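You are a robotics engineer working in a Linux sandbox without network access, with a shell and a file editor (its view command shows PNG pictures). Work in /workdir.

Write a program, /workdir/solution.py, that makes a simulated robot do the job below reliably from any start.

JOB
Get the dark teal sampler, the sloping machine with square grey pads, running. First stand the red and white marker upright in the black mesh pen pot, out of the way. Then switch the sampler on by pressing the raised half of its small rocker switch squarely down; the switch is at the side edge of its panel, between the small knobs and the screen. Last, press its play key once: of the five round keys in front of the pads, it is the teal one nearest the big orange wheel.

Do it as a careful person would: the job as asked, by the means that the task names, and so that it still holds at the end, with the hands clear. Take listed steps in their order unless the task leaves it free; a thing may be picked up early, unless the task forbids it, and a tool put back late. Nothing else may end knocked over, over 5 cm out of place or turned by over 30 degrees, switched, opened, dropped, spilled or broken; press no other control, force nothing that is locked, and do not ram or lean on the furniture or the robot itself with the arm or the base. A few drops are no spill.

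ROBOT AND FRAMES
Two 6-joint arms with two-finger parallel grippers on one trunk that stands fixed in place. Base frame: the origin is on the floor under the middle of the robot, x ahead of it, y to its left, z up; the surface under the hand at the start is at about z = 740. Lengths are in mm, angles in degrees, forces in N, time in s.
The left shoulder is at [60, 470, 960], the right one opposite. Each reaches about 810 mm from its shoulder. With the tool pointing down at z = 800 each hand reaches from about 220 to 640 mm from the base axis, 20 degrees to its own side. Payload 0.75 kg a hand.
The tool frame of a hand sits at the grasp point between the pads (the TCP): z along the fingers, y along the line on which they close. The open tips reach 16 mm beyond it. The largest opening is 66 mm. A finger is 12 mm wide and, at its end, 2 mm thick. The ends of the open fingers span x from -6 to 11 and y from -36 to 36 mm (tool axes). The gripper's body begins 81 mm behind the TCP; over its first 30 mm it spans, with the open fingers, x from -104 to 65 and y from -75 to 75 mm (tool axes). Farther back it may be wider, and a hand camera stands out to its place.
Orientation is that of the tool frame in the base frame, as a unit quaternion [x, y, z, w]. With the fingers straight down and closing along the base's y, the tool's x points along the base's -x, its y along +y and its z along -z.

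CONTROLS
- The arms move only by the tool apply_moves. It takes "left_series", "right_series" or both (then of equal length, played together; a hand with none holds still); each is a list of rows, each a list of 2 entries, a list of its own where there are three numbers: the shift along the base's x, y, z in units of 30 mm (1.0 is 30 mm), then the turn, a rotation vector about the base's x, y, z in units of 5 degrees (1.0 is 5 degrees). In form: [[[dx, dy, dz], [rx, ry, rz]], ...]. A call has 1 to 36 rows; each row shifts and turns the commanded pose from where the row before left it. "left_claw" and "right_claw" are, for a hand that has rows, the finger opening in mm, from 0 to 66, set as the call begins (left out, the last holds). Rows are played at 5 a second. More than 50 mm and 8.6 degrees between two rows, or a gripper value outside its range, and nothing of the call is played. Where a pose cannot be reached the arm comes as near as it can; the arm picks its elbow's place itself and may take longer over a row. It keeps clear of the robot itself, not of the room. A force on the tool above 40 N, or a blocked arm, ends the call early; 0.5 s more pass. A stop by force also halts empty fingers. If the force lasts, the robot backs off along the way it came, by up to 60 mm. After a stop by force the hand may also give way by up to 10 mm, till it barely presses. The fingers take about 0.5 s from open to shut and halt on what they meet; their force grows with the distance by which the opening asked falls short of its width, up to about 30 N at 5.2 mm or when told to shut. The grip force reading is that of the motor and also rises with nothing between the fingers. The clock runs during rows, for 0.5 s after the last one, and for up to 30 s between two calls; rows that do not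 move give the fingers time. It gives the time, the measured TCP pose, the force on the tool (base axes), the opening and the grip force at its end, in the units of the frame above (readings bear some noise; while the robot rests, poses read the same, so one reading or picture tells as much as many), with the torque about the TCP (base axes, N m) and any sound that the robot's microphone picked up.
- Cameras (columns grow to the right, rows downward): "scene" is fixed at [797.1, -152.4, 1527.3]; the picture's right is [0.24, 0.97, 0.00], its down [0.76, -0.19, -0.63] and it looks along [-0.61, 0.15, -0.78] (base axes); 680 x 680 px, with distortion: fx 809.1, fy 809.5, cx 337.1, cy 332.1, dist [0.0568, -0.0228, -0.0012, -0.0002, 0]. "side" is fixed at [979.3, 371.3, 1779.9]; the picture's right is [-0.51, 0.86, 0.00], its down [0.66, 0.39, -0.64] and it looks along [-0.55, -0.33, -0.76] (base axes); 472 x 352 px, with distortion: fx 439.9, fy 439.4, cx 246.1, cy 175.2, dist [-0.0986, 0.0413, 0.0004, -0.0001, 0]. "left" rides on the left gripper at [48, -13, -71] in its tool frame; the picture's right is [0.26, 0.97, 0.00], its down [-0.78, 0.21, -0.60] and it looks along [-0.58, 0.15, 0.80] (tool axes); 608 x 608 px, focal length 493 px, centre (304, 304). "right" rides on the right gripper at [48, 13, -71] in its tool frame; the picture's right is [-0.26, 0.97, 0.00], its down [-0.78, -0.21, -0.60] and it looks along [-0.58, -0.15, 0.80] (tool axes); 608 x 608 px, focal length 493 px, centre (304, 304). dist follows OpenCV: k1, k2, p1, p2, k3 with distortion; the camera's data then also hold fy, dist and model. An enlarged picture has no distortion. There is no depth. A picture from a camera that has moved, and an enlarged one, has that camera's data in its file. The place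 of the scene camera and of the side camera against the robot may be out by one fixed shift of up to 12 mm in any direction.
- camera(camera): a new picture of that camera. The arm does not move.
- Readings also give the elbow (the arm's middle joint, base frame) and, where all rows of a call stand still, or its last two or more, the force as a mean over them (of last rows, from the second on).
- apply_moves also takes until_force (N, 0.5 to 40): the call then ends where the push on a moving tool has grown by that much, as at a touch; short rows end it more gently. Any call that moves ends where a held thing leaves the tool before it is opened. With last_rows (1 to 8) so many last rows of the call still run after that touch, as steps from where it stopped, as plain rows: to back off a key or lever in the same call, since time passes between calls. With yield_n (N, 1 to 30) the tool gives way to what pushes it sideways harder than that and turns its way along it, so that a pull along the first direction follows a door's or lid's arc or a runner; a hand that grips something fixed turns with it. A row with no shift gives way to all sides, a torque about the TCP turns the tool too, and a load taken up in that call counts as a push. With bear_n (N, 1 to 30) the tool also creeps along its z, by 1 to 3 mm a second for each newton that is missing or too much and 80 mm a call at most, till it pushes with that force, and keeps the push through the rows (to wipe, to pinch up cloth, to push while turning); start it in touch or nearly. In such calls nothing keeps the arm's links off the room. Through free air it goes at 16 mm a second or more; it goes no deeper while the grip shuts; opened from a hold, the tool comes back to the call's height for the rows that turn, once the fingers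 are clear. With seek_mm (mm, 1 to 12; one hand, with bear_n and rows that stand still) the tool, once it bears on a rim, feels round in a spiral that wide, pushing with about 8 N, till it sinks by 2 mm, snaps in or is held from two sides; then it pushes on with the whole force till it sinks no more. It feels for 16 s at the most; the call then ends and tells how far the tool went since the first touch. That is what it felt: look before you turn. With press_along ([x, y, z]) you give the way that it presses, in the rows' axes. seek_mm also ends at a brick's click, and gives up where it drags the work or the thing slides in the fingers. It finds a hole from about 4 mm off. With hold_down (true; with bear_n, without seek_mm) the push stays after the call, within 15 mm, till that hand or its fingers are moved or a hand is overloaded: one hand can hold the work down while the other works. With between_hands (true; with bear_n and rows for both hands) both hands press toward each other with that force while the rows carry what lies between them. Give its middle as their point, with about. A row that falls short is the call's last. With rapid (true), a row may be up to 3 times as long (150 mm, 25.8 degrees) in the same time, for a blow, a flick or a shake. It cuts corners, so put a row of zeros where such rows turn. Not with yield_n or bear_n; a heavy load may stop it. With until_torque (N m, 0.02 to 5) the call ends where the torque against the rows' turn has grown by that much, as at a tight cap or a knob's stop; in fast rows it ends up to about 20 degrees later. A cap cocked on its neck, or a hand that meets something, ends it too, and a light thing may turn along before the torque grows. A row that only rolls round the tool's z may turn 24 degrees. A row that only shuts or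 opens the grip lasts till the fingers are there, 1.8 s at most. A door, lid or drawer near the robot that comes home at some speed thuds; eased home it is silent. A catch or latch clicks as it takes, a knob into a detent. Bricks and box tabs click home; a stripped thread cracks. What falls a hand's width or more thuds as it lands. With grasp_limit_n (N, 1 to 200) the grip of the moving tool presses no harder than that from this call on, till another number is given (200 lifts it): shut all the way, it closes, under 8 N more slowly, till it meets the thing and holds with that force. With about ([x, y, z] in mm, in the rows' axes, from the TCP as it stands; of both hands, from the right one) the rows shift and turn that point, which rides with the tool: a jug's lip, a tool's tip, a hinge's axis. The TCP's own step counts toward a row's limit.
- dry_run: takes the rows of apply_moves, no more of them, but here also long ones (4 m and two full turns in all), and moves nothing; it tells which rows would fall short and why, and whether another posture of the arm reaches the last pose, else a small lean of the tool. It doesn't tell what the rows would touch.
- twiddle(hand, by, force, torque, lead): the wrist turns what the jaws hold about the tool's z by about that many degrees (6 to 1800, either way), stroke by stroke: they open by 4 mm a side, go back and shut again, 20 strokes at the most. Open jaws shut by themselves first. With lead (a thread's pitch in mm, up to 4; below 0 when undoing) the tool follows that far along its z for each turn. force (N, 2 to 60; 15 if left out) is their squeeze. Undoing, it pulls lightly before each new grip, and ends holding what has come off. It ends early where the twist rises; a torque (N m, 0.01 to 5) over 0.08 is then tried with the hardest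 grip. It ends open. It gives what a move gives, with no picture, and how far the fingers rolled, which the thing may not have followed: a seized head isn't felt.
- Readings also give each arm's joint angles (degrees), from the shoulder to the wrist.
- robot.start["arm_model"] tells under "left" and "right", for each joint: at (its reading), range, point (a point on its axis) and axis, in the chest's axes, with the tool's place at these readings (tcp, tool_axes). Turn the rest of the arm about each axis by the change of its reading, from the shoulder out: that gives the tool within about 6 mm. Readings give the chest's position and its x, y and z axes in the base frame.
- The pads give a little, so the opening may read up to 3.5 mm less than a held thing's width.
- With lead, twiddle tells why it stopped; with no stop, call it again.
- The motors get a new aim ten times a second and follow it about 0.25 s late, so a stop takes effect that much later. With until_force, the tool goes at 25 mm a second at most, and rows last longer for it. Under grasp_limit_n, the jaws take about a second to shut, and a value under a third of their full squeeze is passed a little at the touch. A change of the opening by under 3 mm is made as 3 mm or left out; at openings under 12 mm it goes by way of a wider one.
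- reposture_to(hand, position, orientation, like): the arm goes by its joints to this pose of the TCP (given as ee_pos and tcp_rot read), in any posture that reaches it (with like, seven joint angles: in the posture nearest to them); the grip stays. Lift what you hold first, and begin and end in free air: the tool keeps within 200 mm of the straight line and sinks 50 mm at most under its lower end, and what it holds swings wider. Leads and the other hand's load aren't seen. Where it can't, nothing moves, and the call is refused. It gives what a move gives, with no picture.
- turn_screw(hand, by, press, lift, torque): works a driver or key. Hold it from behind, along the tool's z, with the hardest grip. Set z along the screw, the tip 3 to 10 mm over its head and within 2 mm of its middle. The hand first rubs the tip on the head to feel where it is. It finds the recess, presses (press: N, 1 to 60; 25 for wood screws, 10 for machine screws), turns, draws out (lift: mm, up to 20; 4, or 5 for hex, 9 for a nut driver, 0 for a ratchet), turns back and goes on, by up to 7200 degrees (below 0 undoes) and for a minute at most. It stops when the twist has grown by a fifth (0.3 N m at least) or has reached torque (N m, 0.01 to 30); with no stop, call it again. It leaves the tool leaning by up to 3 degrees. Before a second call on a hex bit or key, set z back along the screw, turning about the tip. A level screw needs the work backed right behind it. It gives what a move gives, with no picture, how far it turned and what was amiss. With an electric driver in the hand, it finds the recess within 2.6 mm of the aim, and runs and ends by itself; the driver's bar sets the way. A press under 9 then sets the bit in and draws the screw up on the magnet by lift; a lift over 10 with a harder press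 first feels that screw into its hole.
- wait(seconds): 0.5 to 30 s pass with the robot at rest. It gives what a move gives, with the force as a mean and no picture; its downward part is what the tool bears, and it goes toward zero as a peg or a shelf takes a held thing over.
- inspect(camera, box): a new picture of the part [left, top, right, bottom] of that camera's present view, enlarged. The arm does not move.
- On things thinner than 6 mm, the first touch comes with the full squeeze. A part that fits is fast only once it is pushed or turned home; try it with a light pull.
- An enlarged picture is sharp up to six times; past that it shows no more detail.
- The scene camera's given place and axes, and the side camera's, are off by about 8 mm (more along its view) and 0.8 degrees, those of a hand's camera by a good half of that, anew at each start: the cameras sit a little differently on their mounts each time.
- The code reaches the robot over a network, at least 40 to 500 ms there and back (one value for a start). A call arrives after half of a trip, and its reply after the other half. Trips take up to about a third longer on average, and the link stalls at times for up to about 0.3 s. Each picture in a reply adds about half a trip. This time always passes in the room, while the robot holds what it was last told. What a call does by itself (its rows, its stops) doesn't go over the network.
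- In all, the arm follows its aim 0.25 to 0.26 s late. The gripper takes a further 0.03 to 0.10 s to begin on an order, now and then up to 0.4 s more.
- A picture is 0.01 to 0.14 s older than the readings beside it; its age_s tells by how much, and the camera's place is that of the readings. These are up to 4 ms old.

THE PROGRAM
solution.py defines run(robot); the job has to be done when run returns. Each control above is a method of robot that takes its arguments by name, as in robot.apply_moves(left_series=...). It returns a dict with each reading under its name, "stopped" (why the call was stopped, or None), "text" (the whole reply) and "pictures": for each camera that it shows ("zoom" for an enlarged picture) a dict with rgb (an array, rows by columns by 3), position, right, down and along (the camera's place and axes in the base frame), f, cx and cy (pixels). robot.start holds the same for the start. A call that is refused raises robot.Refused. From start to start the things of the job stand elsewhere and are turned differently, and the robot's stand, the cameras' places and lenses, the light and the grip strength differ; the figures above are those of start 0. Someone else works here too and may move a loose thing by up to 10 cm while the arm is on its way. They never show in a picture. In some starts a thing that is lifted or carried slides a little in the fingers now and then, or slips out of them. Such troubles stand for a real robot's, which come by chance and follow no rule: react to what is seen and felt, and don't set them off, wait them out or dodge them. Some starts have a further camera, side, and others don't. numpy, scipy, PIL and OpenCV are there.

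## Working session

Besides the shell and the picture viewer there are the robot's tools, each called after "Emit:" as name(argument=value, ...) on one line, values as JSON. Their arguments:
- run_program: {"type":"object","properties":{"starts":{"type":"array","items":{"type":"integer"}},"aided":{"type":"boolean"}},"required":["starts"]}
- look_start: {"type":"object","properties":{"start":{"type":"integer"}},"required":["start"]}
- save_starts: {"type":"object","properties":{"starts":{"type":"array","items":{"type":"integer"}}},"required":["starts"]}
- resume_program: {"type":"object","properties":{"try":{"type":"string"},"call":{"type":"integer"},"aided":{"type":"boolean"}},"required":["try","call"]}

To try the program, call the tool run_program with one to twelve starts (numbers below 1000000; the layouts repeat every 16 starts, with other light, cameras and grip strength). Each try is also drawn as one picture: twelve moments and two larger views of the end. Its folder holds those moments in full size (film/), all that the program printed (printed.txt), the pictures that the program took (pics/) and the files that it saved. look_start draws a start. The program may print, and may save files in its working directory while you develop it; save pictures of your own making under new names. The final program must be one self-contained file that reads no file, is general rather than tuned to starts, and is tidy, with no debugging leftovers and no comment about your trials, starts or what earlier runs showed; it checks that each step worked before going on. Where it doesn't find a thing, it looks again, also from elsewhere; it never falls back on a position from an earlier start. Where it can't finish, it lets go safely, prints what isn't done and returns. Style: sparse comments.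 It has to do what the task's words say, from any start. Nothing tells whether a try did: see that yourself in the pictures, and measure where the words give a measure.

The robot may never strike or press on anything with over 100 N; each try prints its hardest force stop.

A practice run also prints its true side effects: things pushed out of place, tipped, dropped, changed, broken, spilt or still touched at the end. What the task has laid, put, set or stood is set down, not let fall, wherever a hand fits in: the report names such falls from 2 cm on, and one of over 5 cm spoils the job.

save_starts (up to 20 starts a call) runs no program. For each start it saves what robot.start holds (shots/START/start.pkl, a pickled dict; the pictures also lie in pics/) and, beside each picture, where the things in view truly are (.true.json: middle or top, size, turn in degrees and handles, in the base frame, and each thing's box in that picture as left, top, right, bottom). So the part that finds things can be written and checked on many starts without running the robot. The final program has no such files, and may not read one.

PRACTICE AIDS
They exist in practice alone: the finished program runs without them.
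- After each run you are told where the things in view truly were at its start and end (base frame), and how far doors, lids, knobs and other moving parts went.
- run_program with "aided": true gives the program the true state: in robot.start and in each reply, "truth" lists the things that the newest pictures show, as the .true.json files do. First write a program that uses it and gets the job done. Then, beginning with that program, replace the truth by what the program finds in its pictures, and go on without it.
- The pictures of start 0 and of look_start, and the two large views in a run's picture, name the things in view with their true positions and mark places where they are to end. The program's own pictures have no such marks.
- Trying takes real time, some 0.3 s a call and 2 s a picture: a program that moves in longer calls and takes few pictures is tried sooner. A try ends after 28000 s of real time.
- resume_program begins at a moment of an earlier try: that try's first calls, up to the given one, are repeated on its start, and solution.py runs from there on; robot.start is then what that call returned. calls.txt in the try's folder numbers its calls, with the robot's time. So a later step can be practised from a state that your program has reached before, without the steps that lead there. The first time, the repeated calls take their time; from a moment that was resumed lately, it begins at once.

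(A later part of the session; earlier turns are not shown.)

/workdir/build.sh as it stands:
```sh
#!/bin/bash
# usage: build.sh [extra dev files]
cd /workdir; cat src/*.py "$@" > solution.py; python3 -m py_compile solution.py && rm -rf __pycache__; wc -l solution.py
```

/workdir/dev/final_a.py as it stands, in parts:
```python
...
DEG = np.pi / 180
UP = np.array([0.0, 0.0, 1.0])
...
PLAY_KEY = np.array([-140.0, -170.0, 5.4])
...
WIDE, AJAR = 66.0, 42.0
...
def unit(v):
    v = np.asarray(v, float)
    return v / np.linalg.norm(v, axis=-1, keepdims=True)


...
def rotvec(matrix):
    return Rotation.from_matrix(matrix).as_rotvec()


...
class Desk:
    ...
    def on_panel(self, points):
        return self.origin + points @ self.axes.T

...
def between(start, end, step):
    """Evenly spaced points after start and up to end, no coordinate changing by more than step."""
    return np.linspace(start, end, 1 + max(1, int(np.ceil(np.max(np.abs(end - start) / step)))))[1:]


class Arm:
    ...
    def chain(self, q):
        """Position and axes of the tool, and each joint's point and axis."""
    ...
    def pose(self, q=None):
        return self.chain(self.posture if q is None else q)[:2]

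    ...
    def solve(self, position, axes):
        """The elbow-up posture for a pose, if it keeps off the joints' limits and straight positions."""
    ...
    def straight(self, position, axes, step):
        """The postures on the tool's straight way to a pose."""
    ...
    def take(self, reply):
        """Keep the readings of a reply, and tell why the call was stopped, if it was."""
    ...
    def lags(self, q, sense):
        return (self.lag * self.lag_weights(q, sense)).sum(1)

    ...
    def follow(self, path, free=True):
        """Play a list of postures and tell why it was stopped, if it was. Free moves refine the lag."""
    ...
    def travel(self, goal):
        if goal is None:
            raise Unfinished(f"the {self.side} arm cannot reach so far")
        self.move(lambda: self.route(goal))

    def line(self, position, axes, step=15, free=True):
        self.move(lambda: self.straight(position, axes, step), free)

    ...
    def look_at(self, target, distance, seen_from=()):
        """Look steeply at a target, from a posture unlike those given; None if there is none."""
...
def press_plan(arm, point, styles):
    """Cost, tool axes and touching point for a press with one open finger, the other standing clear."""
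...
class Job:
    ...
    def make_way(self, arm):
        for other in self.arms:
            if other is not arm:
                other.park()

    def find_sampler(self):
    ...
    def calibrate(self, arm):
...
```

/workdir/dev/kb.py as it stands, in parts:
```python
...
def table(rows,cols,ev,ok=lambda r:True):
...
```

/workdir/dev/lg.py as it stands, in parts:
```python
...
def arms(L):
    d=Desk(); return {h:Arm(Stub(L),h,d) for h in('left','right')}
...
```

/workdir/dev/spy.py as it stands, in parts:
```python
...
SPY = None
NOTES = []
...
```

Emit:
run_program(starts=[106,1,7,9,0], aided=true)

```text
start 106: the program ran to its end; ended at 1992 s after 1038 calls; force stops 0; side effects: none; picture: runs/039_start106/film.png
truly, at the start (base frame, mm): marker pen middle [278.0, 63.0, 749.0], turned 19.0 degrees; pen pot top [235.0, 211.0, 744.0], turned 51.0 degrees; sampler power switch middle [568.0, -33.0, 822.0], turned to -12.0 degrees (shut -12.0, open 12.0); sampler play key middle [514.0, -246.0, 807.0], slid to -0.0 (shut 0.0, open 2.0); sampler tempo wheel middle [464.0, -100.0, 814.0], turned to 90.0 degrees (shut 0.0, open 270.0); sampler bar key middle [466.0, -146.0, 806.0], slid to -0.0 (shut 0.0, open 2.0); sampler step key middle [475.0, -166.0, 806.0], slid to -0.0 (shut 0.0, open 2.0); sampler loop key middle [490.0, -135.0, 808.0], slid to -0.0 (shut 0.0, open 2.0); sampler tap key middle [485.0, -185.0, 806.0], slid to -0.0 (shut 0.0, open 2.0); sampler song key middle [499.0, -155.0, 808.0], slid to -0.0 (shut 0.0, open 2.0); sampler undo key middle [494.0, -205.0, 806.0], slid to -0.0 (shut 0.0, open 2.0); sampler record gain knob middle [513.0, -58.0, 823.0], turned to 135.0 degrees (shut 0.0, open 270.0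); sampler trim key middle [508.0, -175.0, 808.0], slid to -0.0 (shut 0.0, open 2.0); sampler volume knob middle [529.0, -92.0, 823.0], turned to 135.0 degrees (shut 0.0, open 270.0); sampler attack slider middle [538.0, -127.0, 820.0], slid to 8.0 (shut 0.0, open 50.0); sampler load key middle [517.0, -194.0, 808.0], slid to -0.0 (shut 0.0, open 2.0)
truly, at the end (base frame, mm): marker pen middle [278.0, 63.0, 749.0], turned 19.0 degrees; pen pot top [235.0, 211.0, 744.0], turned 51.0 degrees; sampler power switch middle [568.0, -33.0, 822.0], turned to -12.0 degrees (shut -12.0, open 12.0); sampler play key middle [514.0, -246.0, 807.0], slid to -0.0 (shut 0.0, open 2.0); sampler stop key middle [531.0, -282.0, 807.0], slid to -0.0 (shut 0.0, open 2.0); sampler record key middle [548.0, -318.0, 807.0], slid to -0.0 (shut 0.0, open 2.0); sampler pad two middle [576.0, -261.0, 812.0], slid to -0.0 (shut 0.0, open 2.0); sampler pad one middle [559.0, -225.0, 812.0], slid to -0.0 (shut 0.0, open 2.0); sampler undo key middle [494.0, -205.0, 806.0], slid to -0.0 (shut 0.0, open 2.0); sampler load key middle [517.0, -194.0, 808.0], slid to -0.0 (shut 0.0, open 2.0); sampler pad three middle [593.0, -297.0, 812.0], slid to -0.0 (shut 0.0, open 2.0); sampler tap key middle [485.0, -185.0, 806.0], slid to -0.0 (shut 0.0, open 2.0); sampler save key middle [564.0, -355.0, 807.0], slid to -0.0 (shut 0.0, open 2.0); sampler trim key middle [508.0, -174.0, 808.0], slid to -0.0 (shut 0.0, open 2.0); sampler pad seven middle [616.0, -242.0, 817.0], slid to -0.0 (shut 0.0, open 2.0); sampler pad six middle [599.0, -206.0, 817.0], slid to -0.0 (shut 0.0, open 2.0)
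truly, parts that move: sampler power switch turns from -12 (shut) to 12 (open) degrees: -12 at the start, -12 to -12 on the way, -12 at the end; sampler play key slides from 0 (shut) to 2 (open) mm: -0 at the start, -0 to 2 on the way, -0 at the end; sampler tempo wheel turns from 0 (shut) to 270 (open) degrees: 90 at the start, 90 to 90 on the way, 90 at the end; sampler bar key slides from 0 (shut) to 2 (open) mm: -0 at the start, -0 to -0 on the way, -0 at the end; sampler step key slides from 0 (shut) to 2 (open) mm: -0 at the start, -0 to -0 on the way, -0 at the end; sampler loop key slides from 0 (shut) to 2 (open) mm: -0 at the start, -0 to -0 on the way, -0 at the end; sampler tap key slides from 0 (shut) to 2 (open) mm: -0 at the start, -0 to -0 on the way, -0 at the end; sampler song key slides from 0 (shut) to 2 (open) mm: -0 at the start, -0 to -0 on the way, -0 at the end
calls 2 pics 0 cpu 13

start 1: the program ran to its end; ended at 2253 s after 1054 calls; force stops 0; side effects: none; picture: runs/039_start1/film.png
truly, at the start (base frame, mm): marker pen middle [346.0, 64.0, 749.0], turned 50.0 degrees; pen pot top [265.0, 255.0, 744.0], turned 27.0 degrees; sampler power switch middle [618.0, 17.0, 822.0], turned to -12.0 degrees (shut -12.0, open 12.0); sampler play key middle [564.0, -196.0, 807.0], slid to -0.0 (shut 0.0, open 2.0); pen pot middle [265.0, 255.0, 789.0], turned 27.0 degrees; sampler tempo wheel middle [514.0, -50.0, 814.0], turned to 90.0 degrees (shut 0.0, open 270.0); sampler bar key middle [516.0, -96.0, 806.0], slid to -0.0 (shut 0.0, open 2.0); sampler step key middle [525.0, -116.0, 806.0], slid to -0.0 (shut 0.0, open 2.0); sampler tap key middle [535.0, -136.0, 806.0], slid to -0.0 (shut 0.0, open 2.0);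 sampler loop key middle [539.0, -85.0, 808.0], slid to -0.0 (shut 0.0, open 2.0); sampler undo key middle [544.0, -156.0, 806.0], slid to -0.0 (shut 0.0, open 2.0); sampler song key middle [549.0, -105.0, 808.0], slid to -0.0 (shut 0.0, open 2.0); sampler trim key middle [558.0, -125.0, 808.0], slid to -0.0 (shut 0.0, open 2.0); sampler load key middle [567.0, -145.0, 808.0], slid to -0.0 (shut 0.0, open 2.0); sampler record gain knob middle [563.0, -9.0, 823.0], turned to 135.0 degrees (shut 0.0, open 270.0); sampler volume knob middle [579.0, -42.0, 823.0], turned to 135.0 degrees (shut 0.0, open 270.0)
truly, at the end (base frame, mm): marker pen middle [346.0, 64.0, 749.0], turned 50.0 degrees; pen pot top [265.0, 255.0, 744.0], turned 27.0 degrees; sampler power switch middle [618.0, 17.0, 822.0], turned to -12.0 degrees (shut -12.0, open 12.0); sampler play key middle [564.0, -196.0, 807.0], slid to -0.0 (shut 0.0, open 2.0); sampler undo key middle [544.0, -155.0, 806.0], slid to -0.0 (shut 0.0, open 2.0); sampler tap key middle [535.0, -136.0, 806.0], slid to -0.0 (shut 0.0, open 2.0); sampler load key middle [567.0, -145.0, 808.0], slid to -0.0 (shut 0.0, open 2.0); sampler trim key middle [558.0, -125.0, 808.0], slid to -0.0 (shut 0.0, open 2.0); sampler step key middle [525.0, -116.0, 806.0], slid to -0.0 (shut 0.0, open 2.0); sampler pad one middle [609.0, -175.0, 812.0], slid to -0.0 (shut 0.0, open 2.0); sampler stop key middle [581.0, -232.0, 807.0], slid to -0.0 (shut 0.0, open 2.0); sampler song key middle [549.0, -105.0, 808.0], slid to -0.0 (shut 0.0, open 2.0); sampler bar key middle [516.0, -96.0, 806.0], slid to -0.0 (shut 0.0, open 2.0); sampler decay slider middle [595.0, -102.0, 819.0], slid to 3.7 (shut 0.0, open 50.0); sampler loop key middle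 [540.0, -85.0, 808.0], slid to -0.0 (shut 0.0, open 2.0); sampler pad two middle [626.0, -211.0, 812.0], slid to -0.0 (shut 0.0, open 2.0)
truly, parts that move: sampler power switch turns from -12 (shut) to 12 (open) degrees: -12 at the start, -12 to -12 on the way, -12 at the end; sampler play key slides from 0 (shut) to 2 (open) mm: -0 at the start, -0 to 2 on the way, -0 at the end; sampler tempo wheel turns from 0 (shut) to 270 (open) degrees: 90 at the start, 90 to 90 on the way, 90 at the end; sampler bar key slides from 0 (shut) to 2 (open) mm: -0 at the start, -0 to -0 on the way, -0 at the end; sampler step key slides from 0 (shut) to 2 (open) mm: -0 at the start, -0 to -0 on the way, -0 at the end; sampler tap key slides from 0 (shut) to 2 (open) mm: -0 at the start, -0 to -0 on the way, -0 at the end; sampler loop key slides from 0 (shut) to 2 (open) mm: -0 at the start, -0 to -0 on the way, -0 at the end; sampler undo key slides from 0 (shut) to 2 (open) mm: -0 at the start, -0 to -0 on the way, -0 at the end
calls 2 pics 0 cpu 13

start 7: the program ran to its end; ended at 2166 s after 1049 calls; force stops 7, the hardest at 40 N; side effects: none; picture: runs/039_start7/film.png
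truly, at the start (base frame, mm): marker pen middle [354.0, 106.0, 749.0], turned 163.0 degrees; sampler power switch middle [618.0, -33.0, 822.0], turned to -12.0 degrees (shut -12.0, open 12.0); sampler play key middle [564.0, -246.0, 807.0], slid to -0.0 (shut 0.0, open 2.0); sampler tempo wheel middle [514.0, -100.0, 814.0], turned to 90.0 degrees (shut 0.0, open 270.0); sampler bar key middle [516.0, -146.0, 806.0], slid to -0.0 (shut 0.0, open 2.0); sampler step key middle [525.0, -166.0, 806.0], slid to -0.0 (shut 0.0, open 2.0); sampler tap key middle [535.0, -186.0, 806.0], slid to -0.0 (shut 0.0, open 2.0); sampler loop key middle [539.0, -135.0, 808.0], slid to -0.0 (shut 0.0, open 2.0); sampler song key middle [549.0, -155.0, 808.0], slid to -0.0 (shut 0.0, open 2.0); sampler undo key middle [544.0, -206.0, 806.0], slid to -0.0 (shut 0.0, open 2.0); sampler trim key middle [558.0, -175.0, 808.0], slid to -0.0 (shut 0.0, open 2.0); sampler load key middle [567.0, -195.0, 808.0], slid to -0.0 (shut 0.0, open 2.0); sampler record gain knob middle [563.0, -59.0, 823.0], turned to 135.0 degrees (shut 0.0, open 270.0); pen pot middle [246.0, 290.0, 789.0], turned 100.0 degrees; sampler volume knob middle [579.0, -92.0, 823.0], turned to 135.0 degrees (shut 0.0, open 270.0); sampler attack slider middle [588.0, -127.0, 820.0], slid to 8.0 (shut 0.0, open 50.0)
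truly, at the end (base frame, mm): marker pen middle [354.0, 106.0, 749.0], turned 163.0 degrees; sampler power switch middle [617.0, -34.0, 822.0], turned to -12.0 degrees (shut -12.0, open 12.0); sampler play key middle [563.0, -247.0, 807.0], slid to -0.0 (shut 0.0, open 2.0); sampler undo key middle [543.0, -206.0, 806.0], slid to -0.0 (shut 0.0, open 2.0); sampler tap key middle [534.0, -186.0, 806.0], slid to -0.0 (shut 0.0, open 2.0); sampler load key middle [567.0, -195.0, 808.0], slid to -0.0 (shut 0.0, open 2.0); sampler trim key middle [557.0, -175.0, 808.0], slid to -0.0 (shut 0.0, open 2.0); sampler step key middle [525.0, -166.0, 806.0], slid to -0.0 (shut 0.0, open 2.0); sampler song key middle [548.0, -155.0, 808.0], slid to -0.0 (shut 0.0, open 2.0); sampler pad one middle [608.0, -225.0, 812.0], slid to -0.0 (shut 0.0, open 2.0); sampler stop key middle [580.0, -283.0, 807.0], slid to -0.0 (shut 0.0, open 2.0); sampler bar key middle [515.0, -146.0, 806.0], slid to -0.0 (shut 0.0, open 2.0); sampler decay slider middle [594.0, -153.0, 819.0], slid to 3.6 (shut 0.0, open 50.0); sampler loop key middle [539.0, -135.0, 808.0], slid to -0.0 (shut 0.0, open 2.0); sampler pad two middle [625.0, -262.0, 812.0], slid to -0.0 (shut 0.0, open 2.0); sampler attack slider middle [587.0, -127.0, 820.0], slid to 7.6 (shut 0.0, open 50.0)
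truly, parts that move: sampler power switch turns from -12 (shut) to 12 (open) degrees: -12 at the start, -12 to -12 on the way, -12 at the end; sampler play key slides from 0 (shut) to 2 (open) mm: -0 at the start, -0 to 2 on the way, -0 at the end; sampler tempo wheel turns from 0 (shut) to 270 (open) degrees: 90 at the start, 90 to 90 on the way, 90 at the end; sampler bar key slides from 0 (shut) to 2 (open) mm: -0 at the start, -0 to -0 on the way, -0 at the end; sampler step key slides from 0 (shut) to 2 (open) mm: -0 at the start, -0 to -0 on the way, -0 at the end; sampler tap key slides from 0 (shut) to 2 (open) mm: -0 at the start, -0 to -0 on the way, -0 at the end; sampler loop key slides from 0 (shut) to 2 (open) mm: -0 at the start, -0 to -0 on the way, -0 at the end; sampler song key slides from 0 (shut) to 2 (open) mm: -0 at the start, -0 to -0 on the way, -0 at the end
stop: stopped in row 3 (right hand): the force on the tool passed its limit  elbow 91
stop: stopped in row 3 (right hand): the force on the tool passed its limit  elbow 91
stop: stopped in row 3 (right hand): the force on the tool passed its limit  elbow 89
stop: stopped in row 6 (right hand): the force on the tool passed its limit  elbow 90
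calls 2 pics 0 cpu 12

start 9: the program ran to its end; ended at 2262 s after 1048 calls; force stops 0; side effects: none; picture: runs/039_start9/film.png
truly, at the start (base frame, mm): marker pen middle [253.0, 185.0, 749.0], turned -110.0 degrees; pen pot top [368.0, 230.0, 744.0], turned -116.0 degrees; sampler power switch middle [618.0, 67.0, 822.0], turned to -12.0 degrees (shut -12.0, open 12.0); sampler play key middle [564.0, -146.0, 807.0], slid to -0.0 (shut 0.0, open 2.0); pen pot middle [368.0, 230.0, 789.0], turned -116.0 degrees; sampler bar key middle [516.0, -46.0, 806.0], slid to -0.0 (shut 0.0, open 2.0); sampler step key middle [525.0, -66.0, 806.0], slid to -0.0 (shut 0.0, open 2.0); sampler tap key middle [535.0, -85.0, 806.0], slid to -0.0 (shut 0.0, open 2.0); drinking glass middle [516.0, 286.0, 799.0], turned -90.0 degrees; sampler tempo wheel middle [514.0, 0.0, 814.0], turned to 90.0 degrees (shut 0.0, open 270.0); sampler undo key middle [544.0, -105.0, 806.0], slid to -0.0 (shut 0.0, open 2.0); sampler loop key middle [540.0, -35.0, 808.0], slid to -0.0 (shut 0.0, open 2.0); sampler song key middle [549.0, -55.0, 808.0], slid to -0.0 (shut 0.0, open 2.0); sampler trim key middle [558.0, -75.0, 808.0], slid to -0.0 (shut 0.0, open 2.0); sampler load key middle [567.0, -94.0, 808.0], slid to -0.0 (shut 0.0, open 2.0); computer mouse scroll wheel middle [392.0, 421.0, 767.0], turned to -0.0 degrees (shut 0.0, open 360.0)
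truly, at the end (base frame, mm): marker pen middle [253.0, 185.0, 749.0], turned -110.0 degrees; pen pot top [368.0, 230.0, 744.0], turned -116.0 degrees; sampler power switch middle [618.0, 67.0, 822.0], turned to -12.0 degrees (shut -12.0, open 12.0); sampler play key middle [564.0, -146.0, 807.0], slid to -0.0 (shut 0.0, open 2.0); sampler stop key middle [581.0, -182.0, 807.0], slid to -0.0 (shut 0.0, open 2.0); sampler pad two middle [626.0, -161.0, 812.0], slid to -0.0 (shut 0.0, open 2.0); sampler pad one middle [609.0, -125.0, 812.0], slid to -0.0 (shut 0.0, open 2.0); sampler record key middle [598.0, -218.0, 807.0], slid to -0.0 (shut 0.0, open 2.0); sampler undo key middle [544.0, -105.0, 806.0], slid to -0.0 (shut 0.0, open 2.0); sampler load key middle [567.0, -94.0, 808.0], slid to -0.0 (shut 0.0, open 2.0); sampler pad three middle [643.0, -197.0, 812.0], slid to -0.0 (shut 0.0, open 2.0); sampler tap key middle [535.0, -85.0, 806.0], slid to -0.0 (shut 0.0, open 2.0); sampler trim key middle [558.0, -74.0, 808.0], slid to -0.0 (shut 0.0, open 2.0); sampler pad seven middle [666.0, -142.0, 817.0], slid to -0.0 (shut 0.0, open 2.0); sampler save key middle [614.0, -255.0, 807.0], slid to -0.0 (shut 0.0, open 2.0); sampler pad six middle [649.0, -106.0, 817.0], slid to -0.0 (shut 0.0, open 2.0)
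truly, parts that move: sampler power switch turns from -12 (shut) to 12 (open) degrees: -12 at the start, -12 to -12 on the way, -12 at the end; sampler play key slides from 0 (shut) to 2 (open) mm: -0 at the start, -0 to 2 on the way, -0 at the end; sampler bar key slides from 0 (shut) to 2 (open) mm: -0 at the start, -0 to -0 on the way, -0 at the end; sampler step key slides from 0 (shut) to 2 (open) mm: -0 at the start, -0 to -0 on the way, -0 at the end; sampler tap key slides from 0 (shut) to 2 (open) mm: -0 at the start, -0 to -0 on the way, -0 at the end; sampler tempo wheel turns from 0 (shut) to 270 (open) degrees: 90 at the start, 90 to 90 on the way, 90 at the end; sampler undo key slides from 0 (shut) to 2 (open) mm: -0 at the start, -0 to -0 on the way, -0 at the end; sampler loop key slides from 0 (shut) to 2 (open) mm: -0 at the start, -0 to -0 on the way, -0 at the end
calls 2 pics 0 cpu 12

start 0: the program ran to its end; ended at 2027 s after 1052 calls; force stops 0; side effects: none; picture: runs/039_start0/film.png
truly, at the start (base frame, mm): marker pen middle [245.0, 64.0, 749.0], turned -83.0 degrees; pen pot top [332.0, 196.0, 744.0], turned 130.0 degrees; sampler power switch middle [568.0, 17.0, 822.0], turned to -12.0 degrees (shut -12.0, open 12.0); sampler play key middle [514.0, -196.0, 807.0], slid to -0.0 (shut 0.0, open 2.0); sampler tempo wheel middle [464.0, -50.0, 814.0], turned to 90.0 degrees (shut 0.0, open 270.0); pen pot middle [332.0, 196.0, 789.0], turned 130.0 degrees; sampler bar key middle [466.0, -96.0, 806.0], slid to -0.0 (shut 0.0, open 2.0); sampler step key middle [475.0, -116.0, 806.0], slid to -0.0 (shut 0.0, open 2.0); sampler tap key middle [485.0, -135.0, 806.0], slid to -0.0 (shut 0.0, open 2.0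); sampler loop key middle [490.0, -85.0, 808.0], slid to -0.0 (shut 0.0, open 2.0); sampler song key middle [499.0, -105.0, 808.0], slid to -0.0 (shut 0.0, open 2.0); sampler undo key middle [494.0, -155.0, 806.0], slid to -0.0 (shut 0.0, open 2.0); sampler trim key middle [508.0, -125.0, 808.0], slid to -0.0 (shut 0.0, open 2.0); sampler load key middle [517.0, -144.0, 808.0], slid to -0.0 (shut 0.0, open 2.0); sampler record gain knob middle [513.0, -8.0, 823.0], turned to 135.0 degrees (shut 0.0, open 270.0); sampler volume knob middle [529.0, -42.0, 823.0], turned to 135.0 degrees (shut 0.0, open 270.0)
truly, at the end (base frame, mm): marker pen middle [245.0, 64.0, 749.0], turned -83.0 degrees; pen pot top [332.0, 196.0, 744.0], turned 130.0 degrees; sampler power switch middle [568.0, 17.0, 822.0], turned to -12.0 degrees (shut -12.0, open 12.0); sampler play key middle [514.0, -196.0, 807.0], slid to -0.0 (shut 0.0, open 2.0); sampler undo key middle [494.0, -155.0, 806.0], slid to -0.0 (shut 0.0, open 2.0); sampler load key middle [517.0, -144.0, 808.0], slid to -0.0 (shut 0.0, open 2.0); sampler tap key middle [485.0, -135.0, 806.0], slid to -0.0 (shut 0.0, open 2.0); sampler trim key middle [508.0, -124.0, 808.0], slid to -0.0 (shut 0.0, open 2.0); sampler pad one middle [559.0, -175.0, 812.0], slid to -0.0 (shut 0.0, open 2.0); sampler step key middle [475.0, -115.0, 806.0], slid to -0.0 (shut 0.0, open 2.0); sampler stop key middle [531.0, -232.0, 807.0], slid to -0.0 (shut 0.0, open 2.0); sampler song key middle [499.0, -105.0, 808.0], slid to -0.0 (shut 0.0, open 2.0); sampler decay slider middle [545.0, -102.0, 819.0], slid to 3.7 (shut 0.0, open 50.0); sampler bar key middle [466.0, -96.0, 806.0], slid to -0.0 (shut 0.0, open 2.0); sampler pad two middle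 [576.0, -211.0, 812.0], slid to -0.0 (shut 0.0, open 2.0); sampler loop key middle [490.0, -85.0, 808.0], slid to -0.0 (shut 0.0, open 2.0)
truly, parts that move: sampler power switch turns from -12 (shut) to 12 (open) degrees: -12 at the start, -12 to -12 on the way, -12 at the end; sampler play key slides from 0 (shut) to 2 (open) mm: -0 at the start, -0 to 2 on the way, -0 at the end; sampler tempo wheel turns from 0 (shut) to 270 (open) degrees: 90 at the start, 90 to 90 on the way, 90 at the end; sampler bar key slides from 0 (shut) to 2 (open) mm: -0 at the start, -0 to -0 on the way, -0 at the end; sampler step key slides from 0 (shut) to 2 (open) mm: -0 at the start, -0 to -0 on the way, -0 at the end; sampler tap key slides from 0 (shut) to 2 (open) mm: -0 at the start, -0 to -0 on the way, -0 at the end; sampler loop key slides from 0 (shut) to 2 (open) mm: -0 at the start, -0 to -0 on the way, -0 at the end; sampler song key slides from 0 (shut) to 2 (open) mm: -0 at the start, -0 to -0 on the way, -0 at the end
calls 2 pics 0 cpu 12
```

```bash
cd /workdir && cat > dev/kd.py <<'E'
from kb import *
S=[r for r in R if r['d']>0]
def by(key,ev,S=S):
    C=sorted({r[key] if not isinstance(r[key],list) else tuple(r[key]) for r in S})
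    print(key.ljust(6),*['%s: %d/%d'%(c,sum(ev(r) for r in S if (r[key] if not isinstance(r[key],list) else tuple(r[key]))==c),sum((r[key] if not isinstance(r[key],list) else tuple(r[key]))==c for r in S)) for c in C],sep='  ')
D=lambda r:r['d']>1; U=lambda r:r['u']>0
if __name__=='__main__':
    print('DOWN'); [by(k,D) for k in ('run','style','af','as_','dv','depth')]
    print('UP'); [by(k,U) for k in ('run','style','af','as_','depth','bf','bs','uv')]
    print('NO CLICK'); [by(k,lambda r:r['d']==0,R) for k in ('af','depth')]
    table('af','bf',U,lambda r:r['d']>0); table('uv','bf',U,lambda r:r['d']>0); table('bs','bf',U,lambda r:r['d']>0); table('as_','af',D,lambda r:r['d']>0)
    for af in sorted({r['af'] for r in R}):
        T=[r for r in R if r['af']==af]; print(af,'low',np.mean([r['low'] for r in T],0),np.std([r['low'] for r in T],0),'F',np.mean([r['F'] for r in T],0),'dq',np.mean([r['dq'] for r in T],0))
E
cd dev; python3 kd.py 039
```

```text
DOWN
run     039_start0: 15/198  039_start1: 25/196  039_start106: 15/191  039_start7: 12/185  039_start9: 17/191
style   (25, 21): 84/961
af      -0.7: 47/254  -0.4: 11/274  -0.2: 10/220  0: 16/213
as_     -0.2: 20/314  0: 17/319  0.2: 47/328
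dv      1: 63/664  1.6: 21/297
depth   4.5: 43/470  6.5: 41/491
UP
run     039_start0: 55/198  039_start1: 25/196  039_start106: 25/191  039_start7: 77/185  039_start9: 94/191
style   (25, 21): 276/961
af      -0.7: 98/254  -0.4: 88/274  -0.2: 50/220  0: 40/213
as_     -0.2: 95/314  0: 87/319  0.2: 94/328
depth   4.5: 137/470  6.5: 139/491
bf      -1.0: 122/245  -0.6: 69/228  -0.3: 44/224  0: 41/264
bs      -0.3: 107/343  0: 91/307  0.3: 78/311
uv      3: 54/324  6: 72/316  10: 150/321
NO CLICK
af      -0.7: 0/254  -0.4: 0/274  -0.2: 7/227  0: 4/217
depth   4.5: 10/480  6.5: 1/492
                   -0.3          -0.6          -1.0          0             all
-0.2               6/55          9/44          28/55         7/66          50/220       
-0.4               13/56         25/81         40/71         10/66         88/274       
-0.7               19/64         27/58         34/60         18/72         98/254       
0                  6/49          8/45          20/59         6/60          40/213       
all                44/224        69/228        122/245       41/264        276/961      
                   -0.3          -0.6          -1.0          0             all
10                 22/68         39/70         71/91         18/92         150/321      
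3                  13/73         15/84         14/72         12/95         54/324       
6                  9/83          15/74         37/82         11/77         72/316       
all                44/224        69/228        122/245       41/264        276/961      
                   -0.3          -0.6          -1.0          0             all
-0.3               23/85         25/66         44/88         15/104        107/343      
0                  9/68          20/74         43/80         19/85         91/307       
0.3                12/71         24/88         35/77         7/75          78/311       
all                44/224        69/228        122/245       41/264        276/961      
                   -0.2          -0.4          -0.7          0             all
-0.2               0/87          4/91          16/74         0/62          20/314       
0                  0/71          0/78          14/91         3/79          17/319       
0.2                10/62         7/105         17/89         13/72         47/328       
all                10/220        11/274        47/254        16/213        84/961       
-0.7 low [ 0.2  0.2 -1.4] [1.3 1.4 0.4] F [3.7 2.8 8.1] dq [-0.1  0.6  1.3  0.2 -1.  -0.5]
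-0.4 low [ 0.3  0.3 -1.5] [1.4 1.4 0.4] F [1.1 0.2 9.1] dq [-0.1  0.9  0.7  0.1 -1.  -0.3]
-0.2 low [ 0.7  0.8 -1.4] [1.6 1.9 0.6] F [-1.7 -2.8  9.6] dq [-0.1  1.1  0.3  0.2 -1.  -0.3]
0 low [ 1.1  1.2 -1.4] [1.4 1.6 0.4] F [-5.9 -7.5 10. ] dq [-0.   1.3 -0.2  0.3 -0.9 -0.4]
```

```bash
cd /workdir && cat > dev/k5.py <<'E'


def run(robot):
    import json
    job = Job(robot)
    job.find_sampler()
    arm = job.arms[1]
    job.make_way(arm); job.calibrate(arm)
    desk = job.desk; n = desk.axes[:, 2]; target = desk.on_panel(PLAY_KEY)
    rng = np.random.default_rng(int(abs(robot.start['left_ee_pos'][0]) * 10) + SEED)
    res = []
    arm.claw = WIDE
    def pick(x): return x[rng.integers(len(x))]
    def play_aims(aims, **kw):
        aims = [arm.aim] + list(aims); aims.append(aims[-1])
        poses = [arm.pose(a) for a in aims]
        rows = [[((b - a) / 30).tolist(), (rotvec(B @ A.T) / (5 * DEG)).tolist()] for (a, A), (b, B) in zip(poses, poses[1:])]
        for i in range(0, len(rows), 36):
            st = arm.take(robot.apply_moves(right_series=rows[i:i + 36], **kw))
            if st: arm.anchored = False; break
        arm.aim = aims[-1]
        return st
    r = target - arm.shoulder; r = unit(r - n * (r @ n)); B = np.c_[r, np.cross(n, r), n]
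    for block in range(BLOCKS):
        style = STYLES[block % len(STYLES)]
        cost, axes, tip = press_plan(arm, PLAY_KEY, [(0, *style)])
        if axes is None: continue
        touch0 = target - axes @ tip
        f = unit(axes[:, 2] - n * (axes[:, 2] @ n)); s = np.cross(n, f) * np.sign(tip[1])
        if block == 0: print('radial in f,s', r @ f, r @ s)
        arm.look_at(target + rng.normal(size=3) * 40, 300)
        arm.travel(arm.solve(touch0 + 50 * n, axes))
        for rep in range(REPS):
            touch = touch0 + desk.axes @ np.r_[rng.normal(size=2) * 0.7, rng.normal() * 0.5]
            af, dv, depth, (um, uv) = map(pick, (AF, DV, DEPTH, UPS))
            way = -n + af * r
            try:
                for h in (27, 8): arm.line(touch - h * way, axes, 10, free=h < 20)
            except Unfinished: break
            at, turned = arm.pose(); above = (at - touch) @ n
            if above < 3.5 or np.linalg.norm(at + above * way - touch0) > 3.5: continue
            arm.clicks = 0; q0 = arm.posture
            st = arm.follow(arm.straight(at + (above + depth) * way, turned, dv), free=False)
            d, F = arm.clicks, SPY.last['right_force']; arm.clicks = 0
            p, R, P, S = arm.chain(arm.posture); low = (p + R @ tip - target) @ B; q1 = arm.posture; lead = arm.aim - arm.read
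            if st:
                arm.line(touch + 40 * n, axes, free=False); continue
            J = np.cross(S, p + R @ tip - P) @ B
            js = [1] if 'sh' in um else [0, 1, 2]
            dq = np.zeros(6); dq[js] = 1 / J[1, 2] if len(js) == 1 else np.linalg.solve(J[js].T, UP)
            rest = arm.read + arm.lags(arm.posture, 0)
            sense = np.where(np.abs(dq) * 25 > 0.3 * DEG, np.sign(dq), 0)
            edge = arm.read + arm.lags(arm.posture, sense); band = (edge - rest)[1] / dq[1]
            if uv > 45:
                aims = [edge + (uv - 2 * band) * dq]
            elif um.startswith('late'):
                first = rest.copy(); first[1] = arm.aim[1]
                aims = list(between(arm.aim, first, np.abs(first - arm.aim).max() / 1.9))
                aims += [first + (edge + 10 * dq - first) * k for k in between(0, 1, uv / (2 * band + 13))]
            else:
                aims = list(between(arm.aim, rest, np.abs(rest - arm.aim).max() / 1.9))
                aims += [rest + (edge - rest) * min(h / band, 1) + max(h - band, 0) * dq for h in between(0, band + 10, uv)]
            st2 = play_aims(aims, rapid=True) if uv > 45 else play_aims(aims); arm.sense = sense
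            p2, R2 = arm.pose(); end = (p2 + R2 @ tip - target) @ B
            if end[2] < 1.5: arm.line(touch - 27 * way, axes, 10, free=False)
            u = arm.clicks; arm.clicks = 0
            res.append(dict(style=style, af=af, dv=dv, depth=depth, up=(um, uv), d=d, u=u, F=(F @ B).tolist(), low=low.tolist(), st=bool(st), st2=bool(st2), rep=rep,
                            off=((at + turned @ tip - target) @ B).tolist(), end=end.tolist(), rest=((rest - arm.read) / DEG).tolist(),
                            dq=((q1 - q0) / DEG).tolist(), dq2=((arm.posture - q1) / DEG).tolist(), lead=(lead / DEG).tolist(), lag=(arm.lag / DEG).tolist()))
            del SPY.log[1:]; del NOTES[:]
        arm.line(touch0 + 50 * n, axes, free=False)
        json.dump(res, open('res.json', 'w'))


SEED = 0
STYLES = [(25, 21)]
AF, DV, DEPTH = [-0.15, -0.3], [1], [5]
UPS = [('sh', 1.2), ('sh', 4), ('sh', 70), ('se', 1.2), ('se', 4), ('se', 70)]
BLOCKS, REPS = 9, 20
E
./build.sh dev/k5.py dev/spy.py
```

```text
1442 solution.py
```

Emit:
run_program(starts=[9,7,1,0], aided=true)

```text
start 9: the program ran to its end; ended at 2053 s after 791 calls; force stops 0; side effects: none; picture: runs/040_start9/film.png
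truly, at the start (base frame, mm): marker pen middle [253.0, 185.0, 749.0], turned -110.0 degrees; pen pot top [368.0, 230.0, 744.0], turned -116.0 degrees; sampler power switch middle [618.0, 67.0, 822.0], turned to -12.0 degrees (shut -12.0, open 12.0); sampler play key middle [564.0, -146.0, 807.0], slid to -0.0 (shut 0.0, open 2.0); pen pot middle [368.0, 230.0, 789.0], turned -116.0 degrees; sampler bar key middle [516.0, -46.0, 806.0], slid to -0.0 (shut 0.0, open 2.0); sampler step key middle [525.0, -66.0, 806.0], slid to -0.0 (shut 0.0, open 2.0); sampler tap key middle [535.0, -85.0, 806.0], slid to -0.0 (shut 0.0, open 2.0); drinking glass middle [516.0, 286.0, 799.0], turned -90.0 degrees; sampler tempo wheel middle [514.0, 0.0, 814.0], turned to 90.0 degrees (shut 0.0, open 270.0); sampler undo key middle [544.0, -105.0, 806.0], slid to -0.0 (shut 0.0, open 2.0); sampler loop key middle [540.0, -35.0, 808.0], slid to -0.0 (shut 0.0, open 2.0); sampler song key middle [549.0, -55.0, 808.0], slid to -0.0 (shut 0.0, open 2.0); sampler trim key middle [558.0, -75.0, 808.0], slid to -0.0 (shut 0.0, open 2.0); sampler load key middle [567.0, -94.0, 808.0], slid to -0.0 (shut 0.0, open 2.0); computer mouse scroll wheel middle [392.0, 421.0, 767.0], turned to -0.0 degrees (shut 0.0, open 360.0)
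truly, at the end (base frame, mm): marker pen middle [253.0, 185.0, 749.0], turned -110.0 degrees; pen pot top [368.0, 230.0, 744.0], turned -116.0 degrees; sampler power switch middle [617.0, 66.0, 822.0], turned to -12.0 degrees (shut -12.0, open 12.0); sampler play key middle [563.0, -146.0, 807.0], slid to -0.0 (shut 0.0, open 2.0); sampler stop key middle [580.0, -182.0, 807.0], slid to -0.0 (shut 0.0, open 2.0); sampler pad two middle [625.0, -161.0, 812.0], slid to -0.0 (shut 0.0, open 2.0); sampler record key middle [597.0, -219.0, 807.0], slid to -0.0 (shut 0.0, open 2.0); sampler pad one middle [608.0, -125.0, 812.0], slid to -0.0 (shut 0.0, open 2.0); sampler pad three middle [642.0, -198.0, 812.0], slid to -0.0 (shut 0.0, open 2.0); sampler undo key middle [543.0, -106.0, 806.0], slid to -0.0 (shut 0.0, open 2.0); sampler load key middle [567.0, -95.0, 808.0], slid to -0.0 (shut 0.0, open 2.0); sampler save key middle [614.0, -255.0, 807.0], slid to -0.0 (shut 0.0, open 2.0); sampler tap key middle [534.0, -86.0, 806.0], slid to -0.0 (shut 0.0, open 2.0); sampler pad seven middle [666.0, -143.0, 817.0], slid to -0.0 (shut 0.0, open 2.0); sampler trim key middle [557.0, -75.0, 808.0], slid to -0.0 (shut 0.0, open 2.0); sampler pad six middle [649.0, -106.0, 817.0], slid to -0.0 (shut 0.0, open 2.0)
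truly, parts that move: sampler power switch turns from -12 (shut) to 12 (open) degrees: -12 at the start, -12 to -12 on the way, -12 at the end; sampler play key slides from 0 (shut) to 2 (open) mm: -0 at the start, -0 to 2 on the way, -0 at the end; sampler bar key slides from 0 (shut) to 2 (open) mm: -0 at the start, -0 to -0 on the way, -0 at the end; sampler step key slides from 0 (shut) to 2 (open) mm: -0 at the start, -0 to -0 on the way, -0 at the end; sampler tap key slides from 0 (shut) to 2 (open) mm: -0 at the start, -0 to -0 on the way, -0 at the end; sampler tempo wheel turns from 0 (shut) to 270 (open) degrees: 90 at the start, 90 to 90 on the way, 90 at the end; sampler undo key slides from 0 (shut) to 2 (open) mm: -0 at the start, -0 to -0 on the way, -0 at the end; sampler loop key slides from 0 (shut) to 2 (open) mm: -0 at the start, -0 to -0 on the way, -0 at the end
radial in f,s 0.7632775459626374 0.6460707297419176
calls 2 pics 0 cpu 10

start 7: the program ran to its end; ended at 1970 s after 785 calls; force stops 0; side effects: none; picture: runs/040_start7/film.png
truly, at the start (base frame, mm): marker pen middle [354.0, 106.0, 749.0], turned 163.0 degrees; sampler power switch middle [618.0, -33.0, 822.0], turned to -12.0 degrees (shut -12.0, open 12.0); sampler play key middle [564.0, -246.0, 807.0], slid to -0.0 (shut 0.0, open 2.0); sampler tempo wheel middle [514.0, -100.0, 814.0], turned to 90.0 degrees (shut 0.0, open 270.0); sampler bar key middle [516.0, -146.0, 806.0], slid to -0.0 (shut 0.0, open 2.0); sampler step key middle [525.0, -166.0, 806.0], slid to -0.0 (shut 0.0, open 2.0); sampler tap key middle [535.0, -186.0, 806.0], slid to -0.0 (shut 0.0, open 2.0); sampler loop key middle [539.0, -135.0, 808.0], slid to -0.0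 (shut 0.0, open 2.0); sampler song key middle [549.0, -155.0, 808.0], slid to -0.0 (shut 0.0, open 2.0); sampler undo key middle [544.0, -206.0, 806.0], slid to -0.0 (shut 0.0, open 2.0); sampler trim key middle [558.0, -175.0, 808.0], slid to -0.0 (shut 0.0, open 2.0); sampler load key middle [567.0, -195.0, 808.0], slid to -0.0 (shut 0.0, open 2.0); sampler record gain knob middle [563.0, -59.0, 823.0], turned to 135.0 degrees (shut 0.0, open 270.0); pen pot middle [246.0, 290.0, 789.0], turned 100.0 degrees; sampler volume knob middle [579.0, -92.0, 823.0], turned to 135.0 degrees (shut 0.0, open 270.0); sampler attack slider middle [588.0, -127.0, 820.0], slid to 8.0 (shut 0.0, open 50.0)
truly, at the end (base frame, mm): marker pen middle [354.0, 106.0, 749.0], turned 163.0 degrees; sampler power switch middle [618.0, -33.0, 822.0], turned to -12.0 degrees (shut -12.0, open 12.0); sampler play key middle [564.0, -246.0, 807.0], slid to -0.0 (shut 0.0, open 2.0); sampler undo key middle [544.0, -205.0, 806.0], slid to -0.0 (shut 0.0, open 2.0); sampler load key middle [567.0, -194.0, 808.0], slid to -0.0 (shut 0.0, open 2.0); sampler tap key middle [535.0, -185.0, 806.0], slid to -0.0 (shut 0.0, open 2.0); sampler trim key middle [558.0, -175.0, 808.0], slid to -0.0 (shut 0.0, open 2.0); sampler step key middle [525.0, -166.0, 806.0], slid to -0.0 (shut 0.0, open 2.0); sampler pad one middle [609.0, -225.0, 812.0], slid to -0.0 (shut 0.0, open 2.0); sampler song key middle [549.0, -155.0, 808.0], slid to -0.0 (shut 0.0, open 2.0); sampler stop key middle [581.0, -282.0, 807.0], slid to -0.0 (shut 0.0, open 2.0); sampler bar key middle [516.0, -146.0, 806.0], slid to -0.0 (shut 0.0, open 2.0); sampler decay slider middle [595.0, -152.0, 819.0], slid to 3.6 (shut 0.0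, open 50.0); sampler loop key middle [540.0, -135.0, 808.0], slid to -0.0 (shut 0.0, open 2.0); sampler pad two middle [626.0, -261.0, 812.0], slid to -0.0 (shut 0.0, open 2.0); sampler filter slider middle [629.0, -165.0, 822.0], slid to 29.6 (shut 0.0, open 50.0)
truly, parts that move: sampler power switch turns from -12 (shut) to 12 (open) degrees: -12 at the start, -12 to -12 on the way, -12 at the end; sampler play key slides from 0 (shut) to 2 (open) mm: -0 at the start, -0 to 2 on the way, -0 at the end; sampler tempo wheel turns from 0 (shut) to 270 (open) degrees: 90 at the start, 90 to 90 on the way, 90 at the end; sampler bar key slides from 0 (shut) to 2 (open) mm: -0 at the start, -0 to -0 on the way, -0 at the end; sampler step key slides from 0 (shut) to 2 (open) mm: -0 at the start, -0 to -0 on the way, -0 at the end; sampler tap key slides from 0 (shut) to 2 (open) mm: -0 at the start, -0 to -0 on the way, -0 at the end; sampler loop key slides from 0 (shut) to 2 (open) mm: -0 at the start, -0 to -0 on the way, -0 at the end; sampler song key slides from 0 (shut) to 2 (open) mm: -0 at the start, -0 to -0 on the way, -0 at the end
radial in f,s 0.6149324488791327 0.7885797888073931
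calls 2 pics 0 cpu 11

start 1: the program ran to its end; ended at 1959 s after 751 calls; force stops 0; side effects: none; picture: runs/040_start1/film.png
truly, at the start (base frame, mm): marker pen middle [346.0, 64.0, 749.0], turned 50.0 degrees; pen pot top [265.0, 255.0, 744.0], turned 27.0 degrees; sampler power switch middle [618.0, 17.0, 822.0], turned to -12.0 degrees (shut -12.0, open 12.0); sampler play key middle [564.0, -196.0, 807.0], slid to -0.0 (shut 0.0, open 2.0); pen pot middle [265.0, 255.0, 789.0], turned 27.0 degrees; sampler tempo wheel middle [514.0, -50.0, 814.0], turned to 90.0 degrees (shut 0.0, open 270.0); sampler bar key middle [516.0, -96.0, 806.0], slid to -0.0 (shut 0.0, open 2.0); sampler step key middle [525.0, -116.0, 806.0], slid to -0.0 (shut 0.0, open 2.0); sampler tap key middle [535.0, -136.0, 806.0], slid to -0.0 (shut 0.0, open 2.0); sampler loop key middle [539.0, -85.0, 808.0], slid to -0.0 (shut 0.0, open 2.0); sampler undo key middle [544.0, -156.0, 806.0], slid to -0.0 (shut 0.0, open 2.0); sampler song key middle [549.0, -105.0, 808.0], slid to -0.0 (shut 0.0, open 2.0); sampler trim key middle [558.0, -125.0, 808.0], slid to -0.0 (shut 0.0, open 2.0); sampler load key middle [567.0, -145.0, 808.0], slid to -0.0 (shut 0.0, open 2.0); sampler record gain knob middle [563.0, -9.0, 823.0], turned to 135.0 degrees (shut 0.0, open 270.0); sampler volume knob middle [579.0, -42.0, 823.0], turned to 135.0 degrees (shut 0.0, open 270.0)
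truly, at the end (base frame, mm): marker pen middle [346.0, 64.0, 749.0], turned 50.0 degrees; pen pot top [265.0, 255.0, 744.0], turned 27.0 degrees; sampler power switch middle [618.0, 17.0, 822.0], turned to -12.0 degrees (shut -12.0, open 12.0); sampler play key middle [564.0, -196.0, 807.0], slid to -0.0 (shut 0.0, open 2.0); sampler undo key middle [544.0, -155.0, 806.0], slid to -0.0 (shut 0.0, open 2.0); sampler load key middle [567.0, -144.0, 808.0], slid to -0.0 (shut 0.0, open 2.0); sampler tap key middle [535.0, -135.0, 806.0], slid to -0.0 (shut 0.0, open 2.0); sampler trim key middle [558.0, -125.0, 808.0], slid to -0.0 (shut 0.0, open 2.0); sampler pad one middle [609.0, -175.0, 812.0], slid to -0.0 (shut 0.0, open 2.0); sampler stop key middle [581.0, -232.0, 807.0], slid to -0.0 (shut 0.0, open 2.0); sampler step key middle [525.0, -116.0, 806.0], slid to -0.0 (shut 0.0, open 2.0); sampler song key middle [549.0, -105.0, 808.0], slid to -0.0 (shut 0.0, open 2.0); sampler pad two middle [626.0, -211.0, 812.0], slid to -0.0 (shut 0.0, open 2.0); sampler decay slider middle [595.0, -102.0, 819.0], slid to 3.6 (shut 0.0, open 50.0); sampler bar key middle [516.0, -96.0, 806.0], slid to -0.0 (shut 0.0, open 2.0); sampler loop key middle [540.0, -85.0, 808.0], slid to -0.0 (shut 0.0, open 2.0)
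truly, parts that move: sampler power switch turns from -12 (shut) to 12 (open) degrees: -12 at the start, -12 to -12 on the way, -12 at the end; sampler play key slides from 0 (shut) to 2 (open) mm: -0 at the start, -0 to 2 on the way, -0 at the end; sampler tempo wheel turns from 0 (shut) to 270 (open) degrees: 90 at the start, 90 to 90 on the way, 90 at the end; sampler bar key slides from 0 (shut) to 2 (open) mm: -0 at the start, -0 to -0 on the way, -0 at the end; sampler step key slides from 0 (shut) to 2 (open) mm: -0 at the start, -0 to -0 on the way, -0 at the end; sampler tap key slides from 0 (shut) to 2 (open) mm: -0 at the start, -0 to -0 on the way, -0 at the end; sampler loop key slides from 0 (shut) to 2 (open) mm: -0 at the start, -0 to -0 on the way, -0 at the end; sampler undo key slides from 0 (shut) to 2 (open) mm: -0 at the start, -0 to -0 on the way, -0 at the end
radial in f,s 0.6168509129145134 0.7870800157776406
calls 2 pics 0 cpu 10

start 0: the program ran to its end; ended at 1843 s after 758 calls; force stops 0; side effects: none; picture: runs/040_start0/film.png
truly, at the start (base frame, mm): marker pen middle [245.0, 64.0, 749.0], turned -83.0 degrees; pen pot top [332.0, 196.0, 744.0], turned 130.0 degrees; sampler power switch middle [568.0, 17.0, 822.0], turned to -12.0 degrees (shut -12.0, open 12.0); sampler play key middle [514.0, -196.0, 807.0], slid to -0.0 (shut 0.0, open 2.0); sampler tempo wheel middle [464.0, -50.0, 814.0], turned to 90.0 degrees (shut 0.0, open 270.0); pen pot middle [332.0, 196.0, 789.0], turned 130.0 degrees; sampler bar key middle [466.0, -96.0, 806.0], slid to -0.0 (shut 0.0, open 2.0); sampler step key middle [475.0, -116.0, 806.0], slid to -0.0 (shut 0.0, open 2.0); sampler tap key middle [485.0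, -135.0, 806.0], slid to -0.0 (shut 0.0, open 2.0); sampler loop key middle [490.0, -85.0, 808.0], slid to -0.0 (shut 0.0, open 2.0); sampler song key middle [499.0, -105.0, 808.0], slid to -0.0 (shut 0.0, open 2.0); sampler undo key middle [494.0, -155.0, 806.0], slid to -0.0 (shut 0.0, open 2.0); sampler trim key middle [508.0, -125.0, 808.0], slid to -0.0 (shut 0.0, open 2.0); sampler load key middle [517.0, -144.0, 808.0], slid to -0.0 (shut 0.0, open 2.0); sampler record gain knob middle [513.0, -8.0, 823.0], turned to 135.0 degrees (shut 0.0, open 270.0); sampler volume knob middle [529.0, -42.0, 823.0], turned to 135.0 degrees (shut 0.0, open 270.0)
truly, at the end (base frame, mm): marker pen middle [245.0, 64.0, 749.0], turned -83.0 degrees; pen pot top [332.0, 196.0, 744.0], turned 130.0 degrees; sampler power switch middle [568.0, 17.0, 822.0], turned to -12.0 degrees (shut -12.0, open 12.0); sampler play key middle [514.0, -196.0, 807.0], slid to -0.0 (shut 0.0, open 2.0); sampler undo key middle [494.0, -155.0, 806.0], slid to -0.0 (shut 0.0, open 2.0); sampler tap key middle [485.0, -135.0, 806.0], slid to -0.0 (shut 0.0, open 2.0); sampler load key middle [517.0, -144.0, 808.0], slid to -0.0 (shut 0.0, open 2.0); sampler stop key middle [531.0, -232.0, 807.0], slid to -0.0 (shut 0.0, open 2.0); sampler trim key middle [508.0, -124.0, 808.0], slid to -0.0 (shut 0.0, open 2.0); sampler step key middle [475.0, -115.0, 806.0], slid to -0.0 (shut 0.0, open 2.0); sampler pad one middle [559.0, -175.0, 812.0], slid to -0.0 (shut 0.0, open 2.0); sampler song key middle [499.0, -105.0, 808.0], slid to -0.0 (shut 0.0, open 2.0); sampler pad two middle [576.0, -211.0, 812.0], slid to -0.0 (shut 0.0, open 2.0); sampler bar key middle [466.0, -96.0, 806.0], slid to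 -0.0 (shut 0.0, open 2.0); sampler decay slider middle [545.0, -102.0, 819.0], slid to 3.6 (shut 0.0, open 50.0); sampler loop key middle [490.0, -85.0, 808.0], slid to -0.0 (shut 0.0, open 2.0)
truly, parts that move: sampler power switch turns from -12 (shut) to 12 (open) degrees: -12 at the start, -12 to -12 on the way, -12 at the end; sampler play key slides from 0 (shut) to 2 (open) mm: -0 at the start, -0 to 2 on the way, -0 at the end; sampler tempo wheel turns from 0 (shut) to 270 (open) degrees: 90 at the start, 90 to 90 on the way, 90 at the end; sampler bar key slides from 0 (shut) to 2 (open) mm: -0 at the start, -0 to -0 on the way, -0 at the end; sampler step key slides from 0 (shut) to 2 (open) mm: -0 at the start, -0 to -0 on the way, -0 at the end; sampler tap key slides from 0 (shut) to 2 (open) mm: -0 at the start, -0 to -0 on the way, -0 at the end; sampler loop key slides from 0 (shut) to 2 (open) mm: -0 at the start, -0 to -0 on the way, -0 at the end; sampler song key slides from 0 (shut) to 2 (open) mm: -0 at the start, -0 to -0 on the way, -0 at the end
radial in f,s 0.6177852590738672 0.7863468532848815
calls 2 pics 0 cpu 11
```

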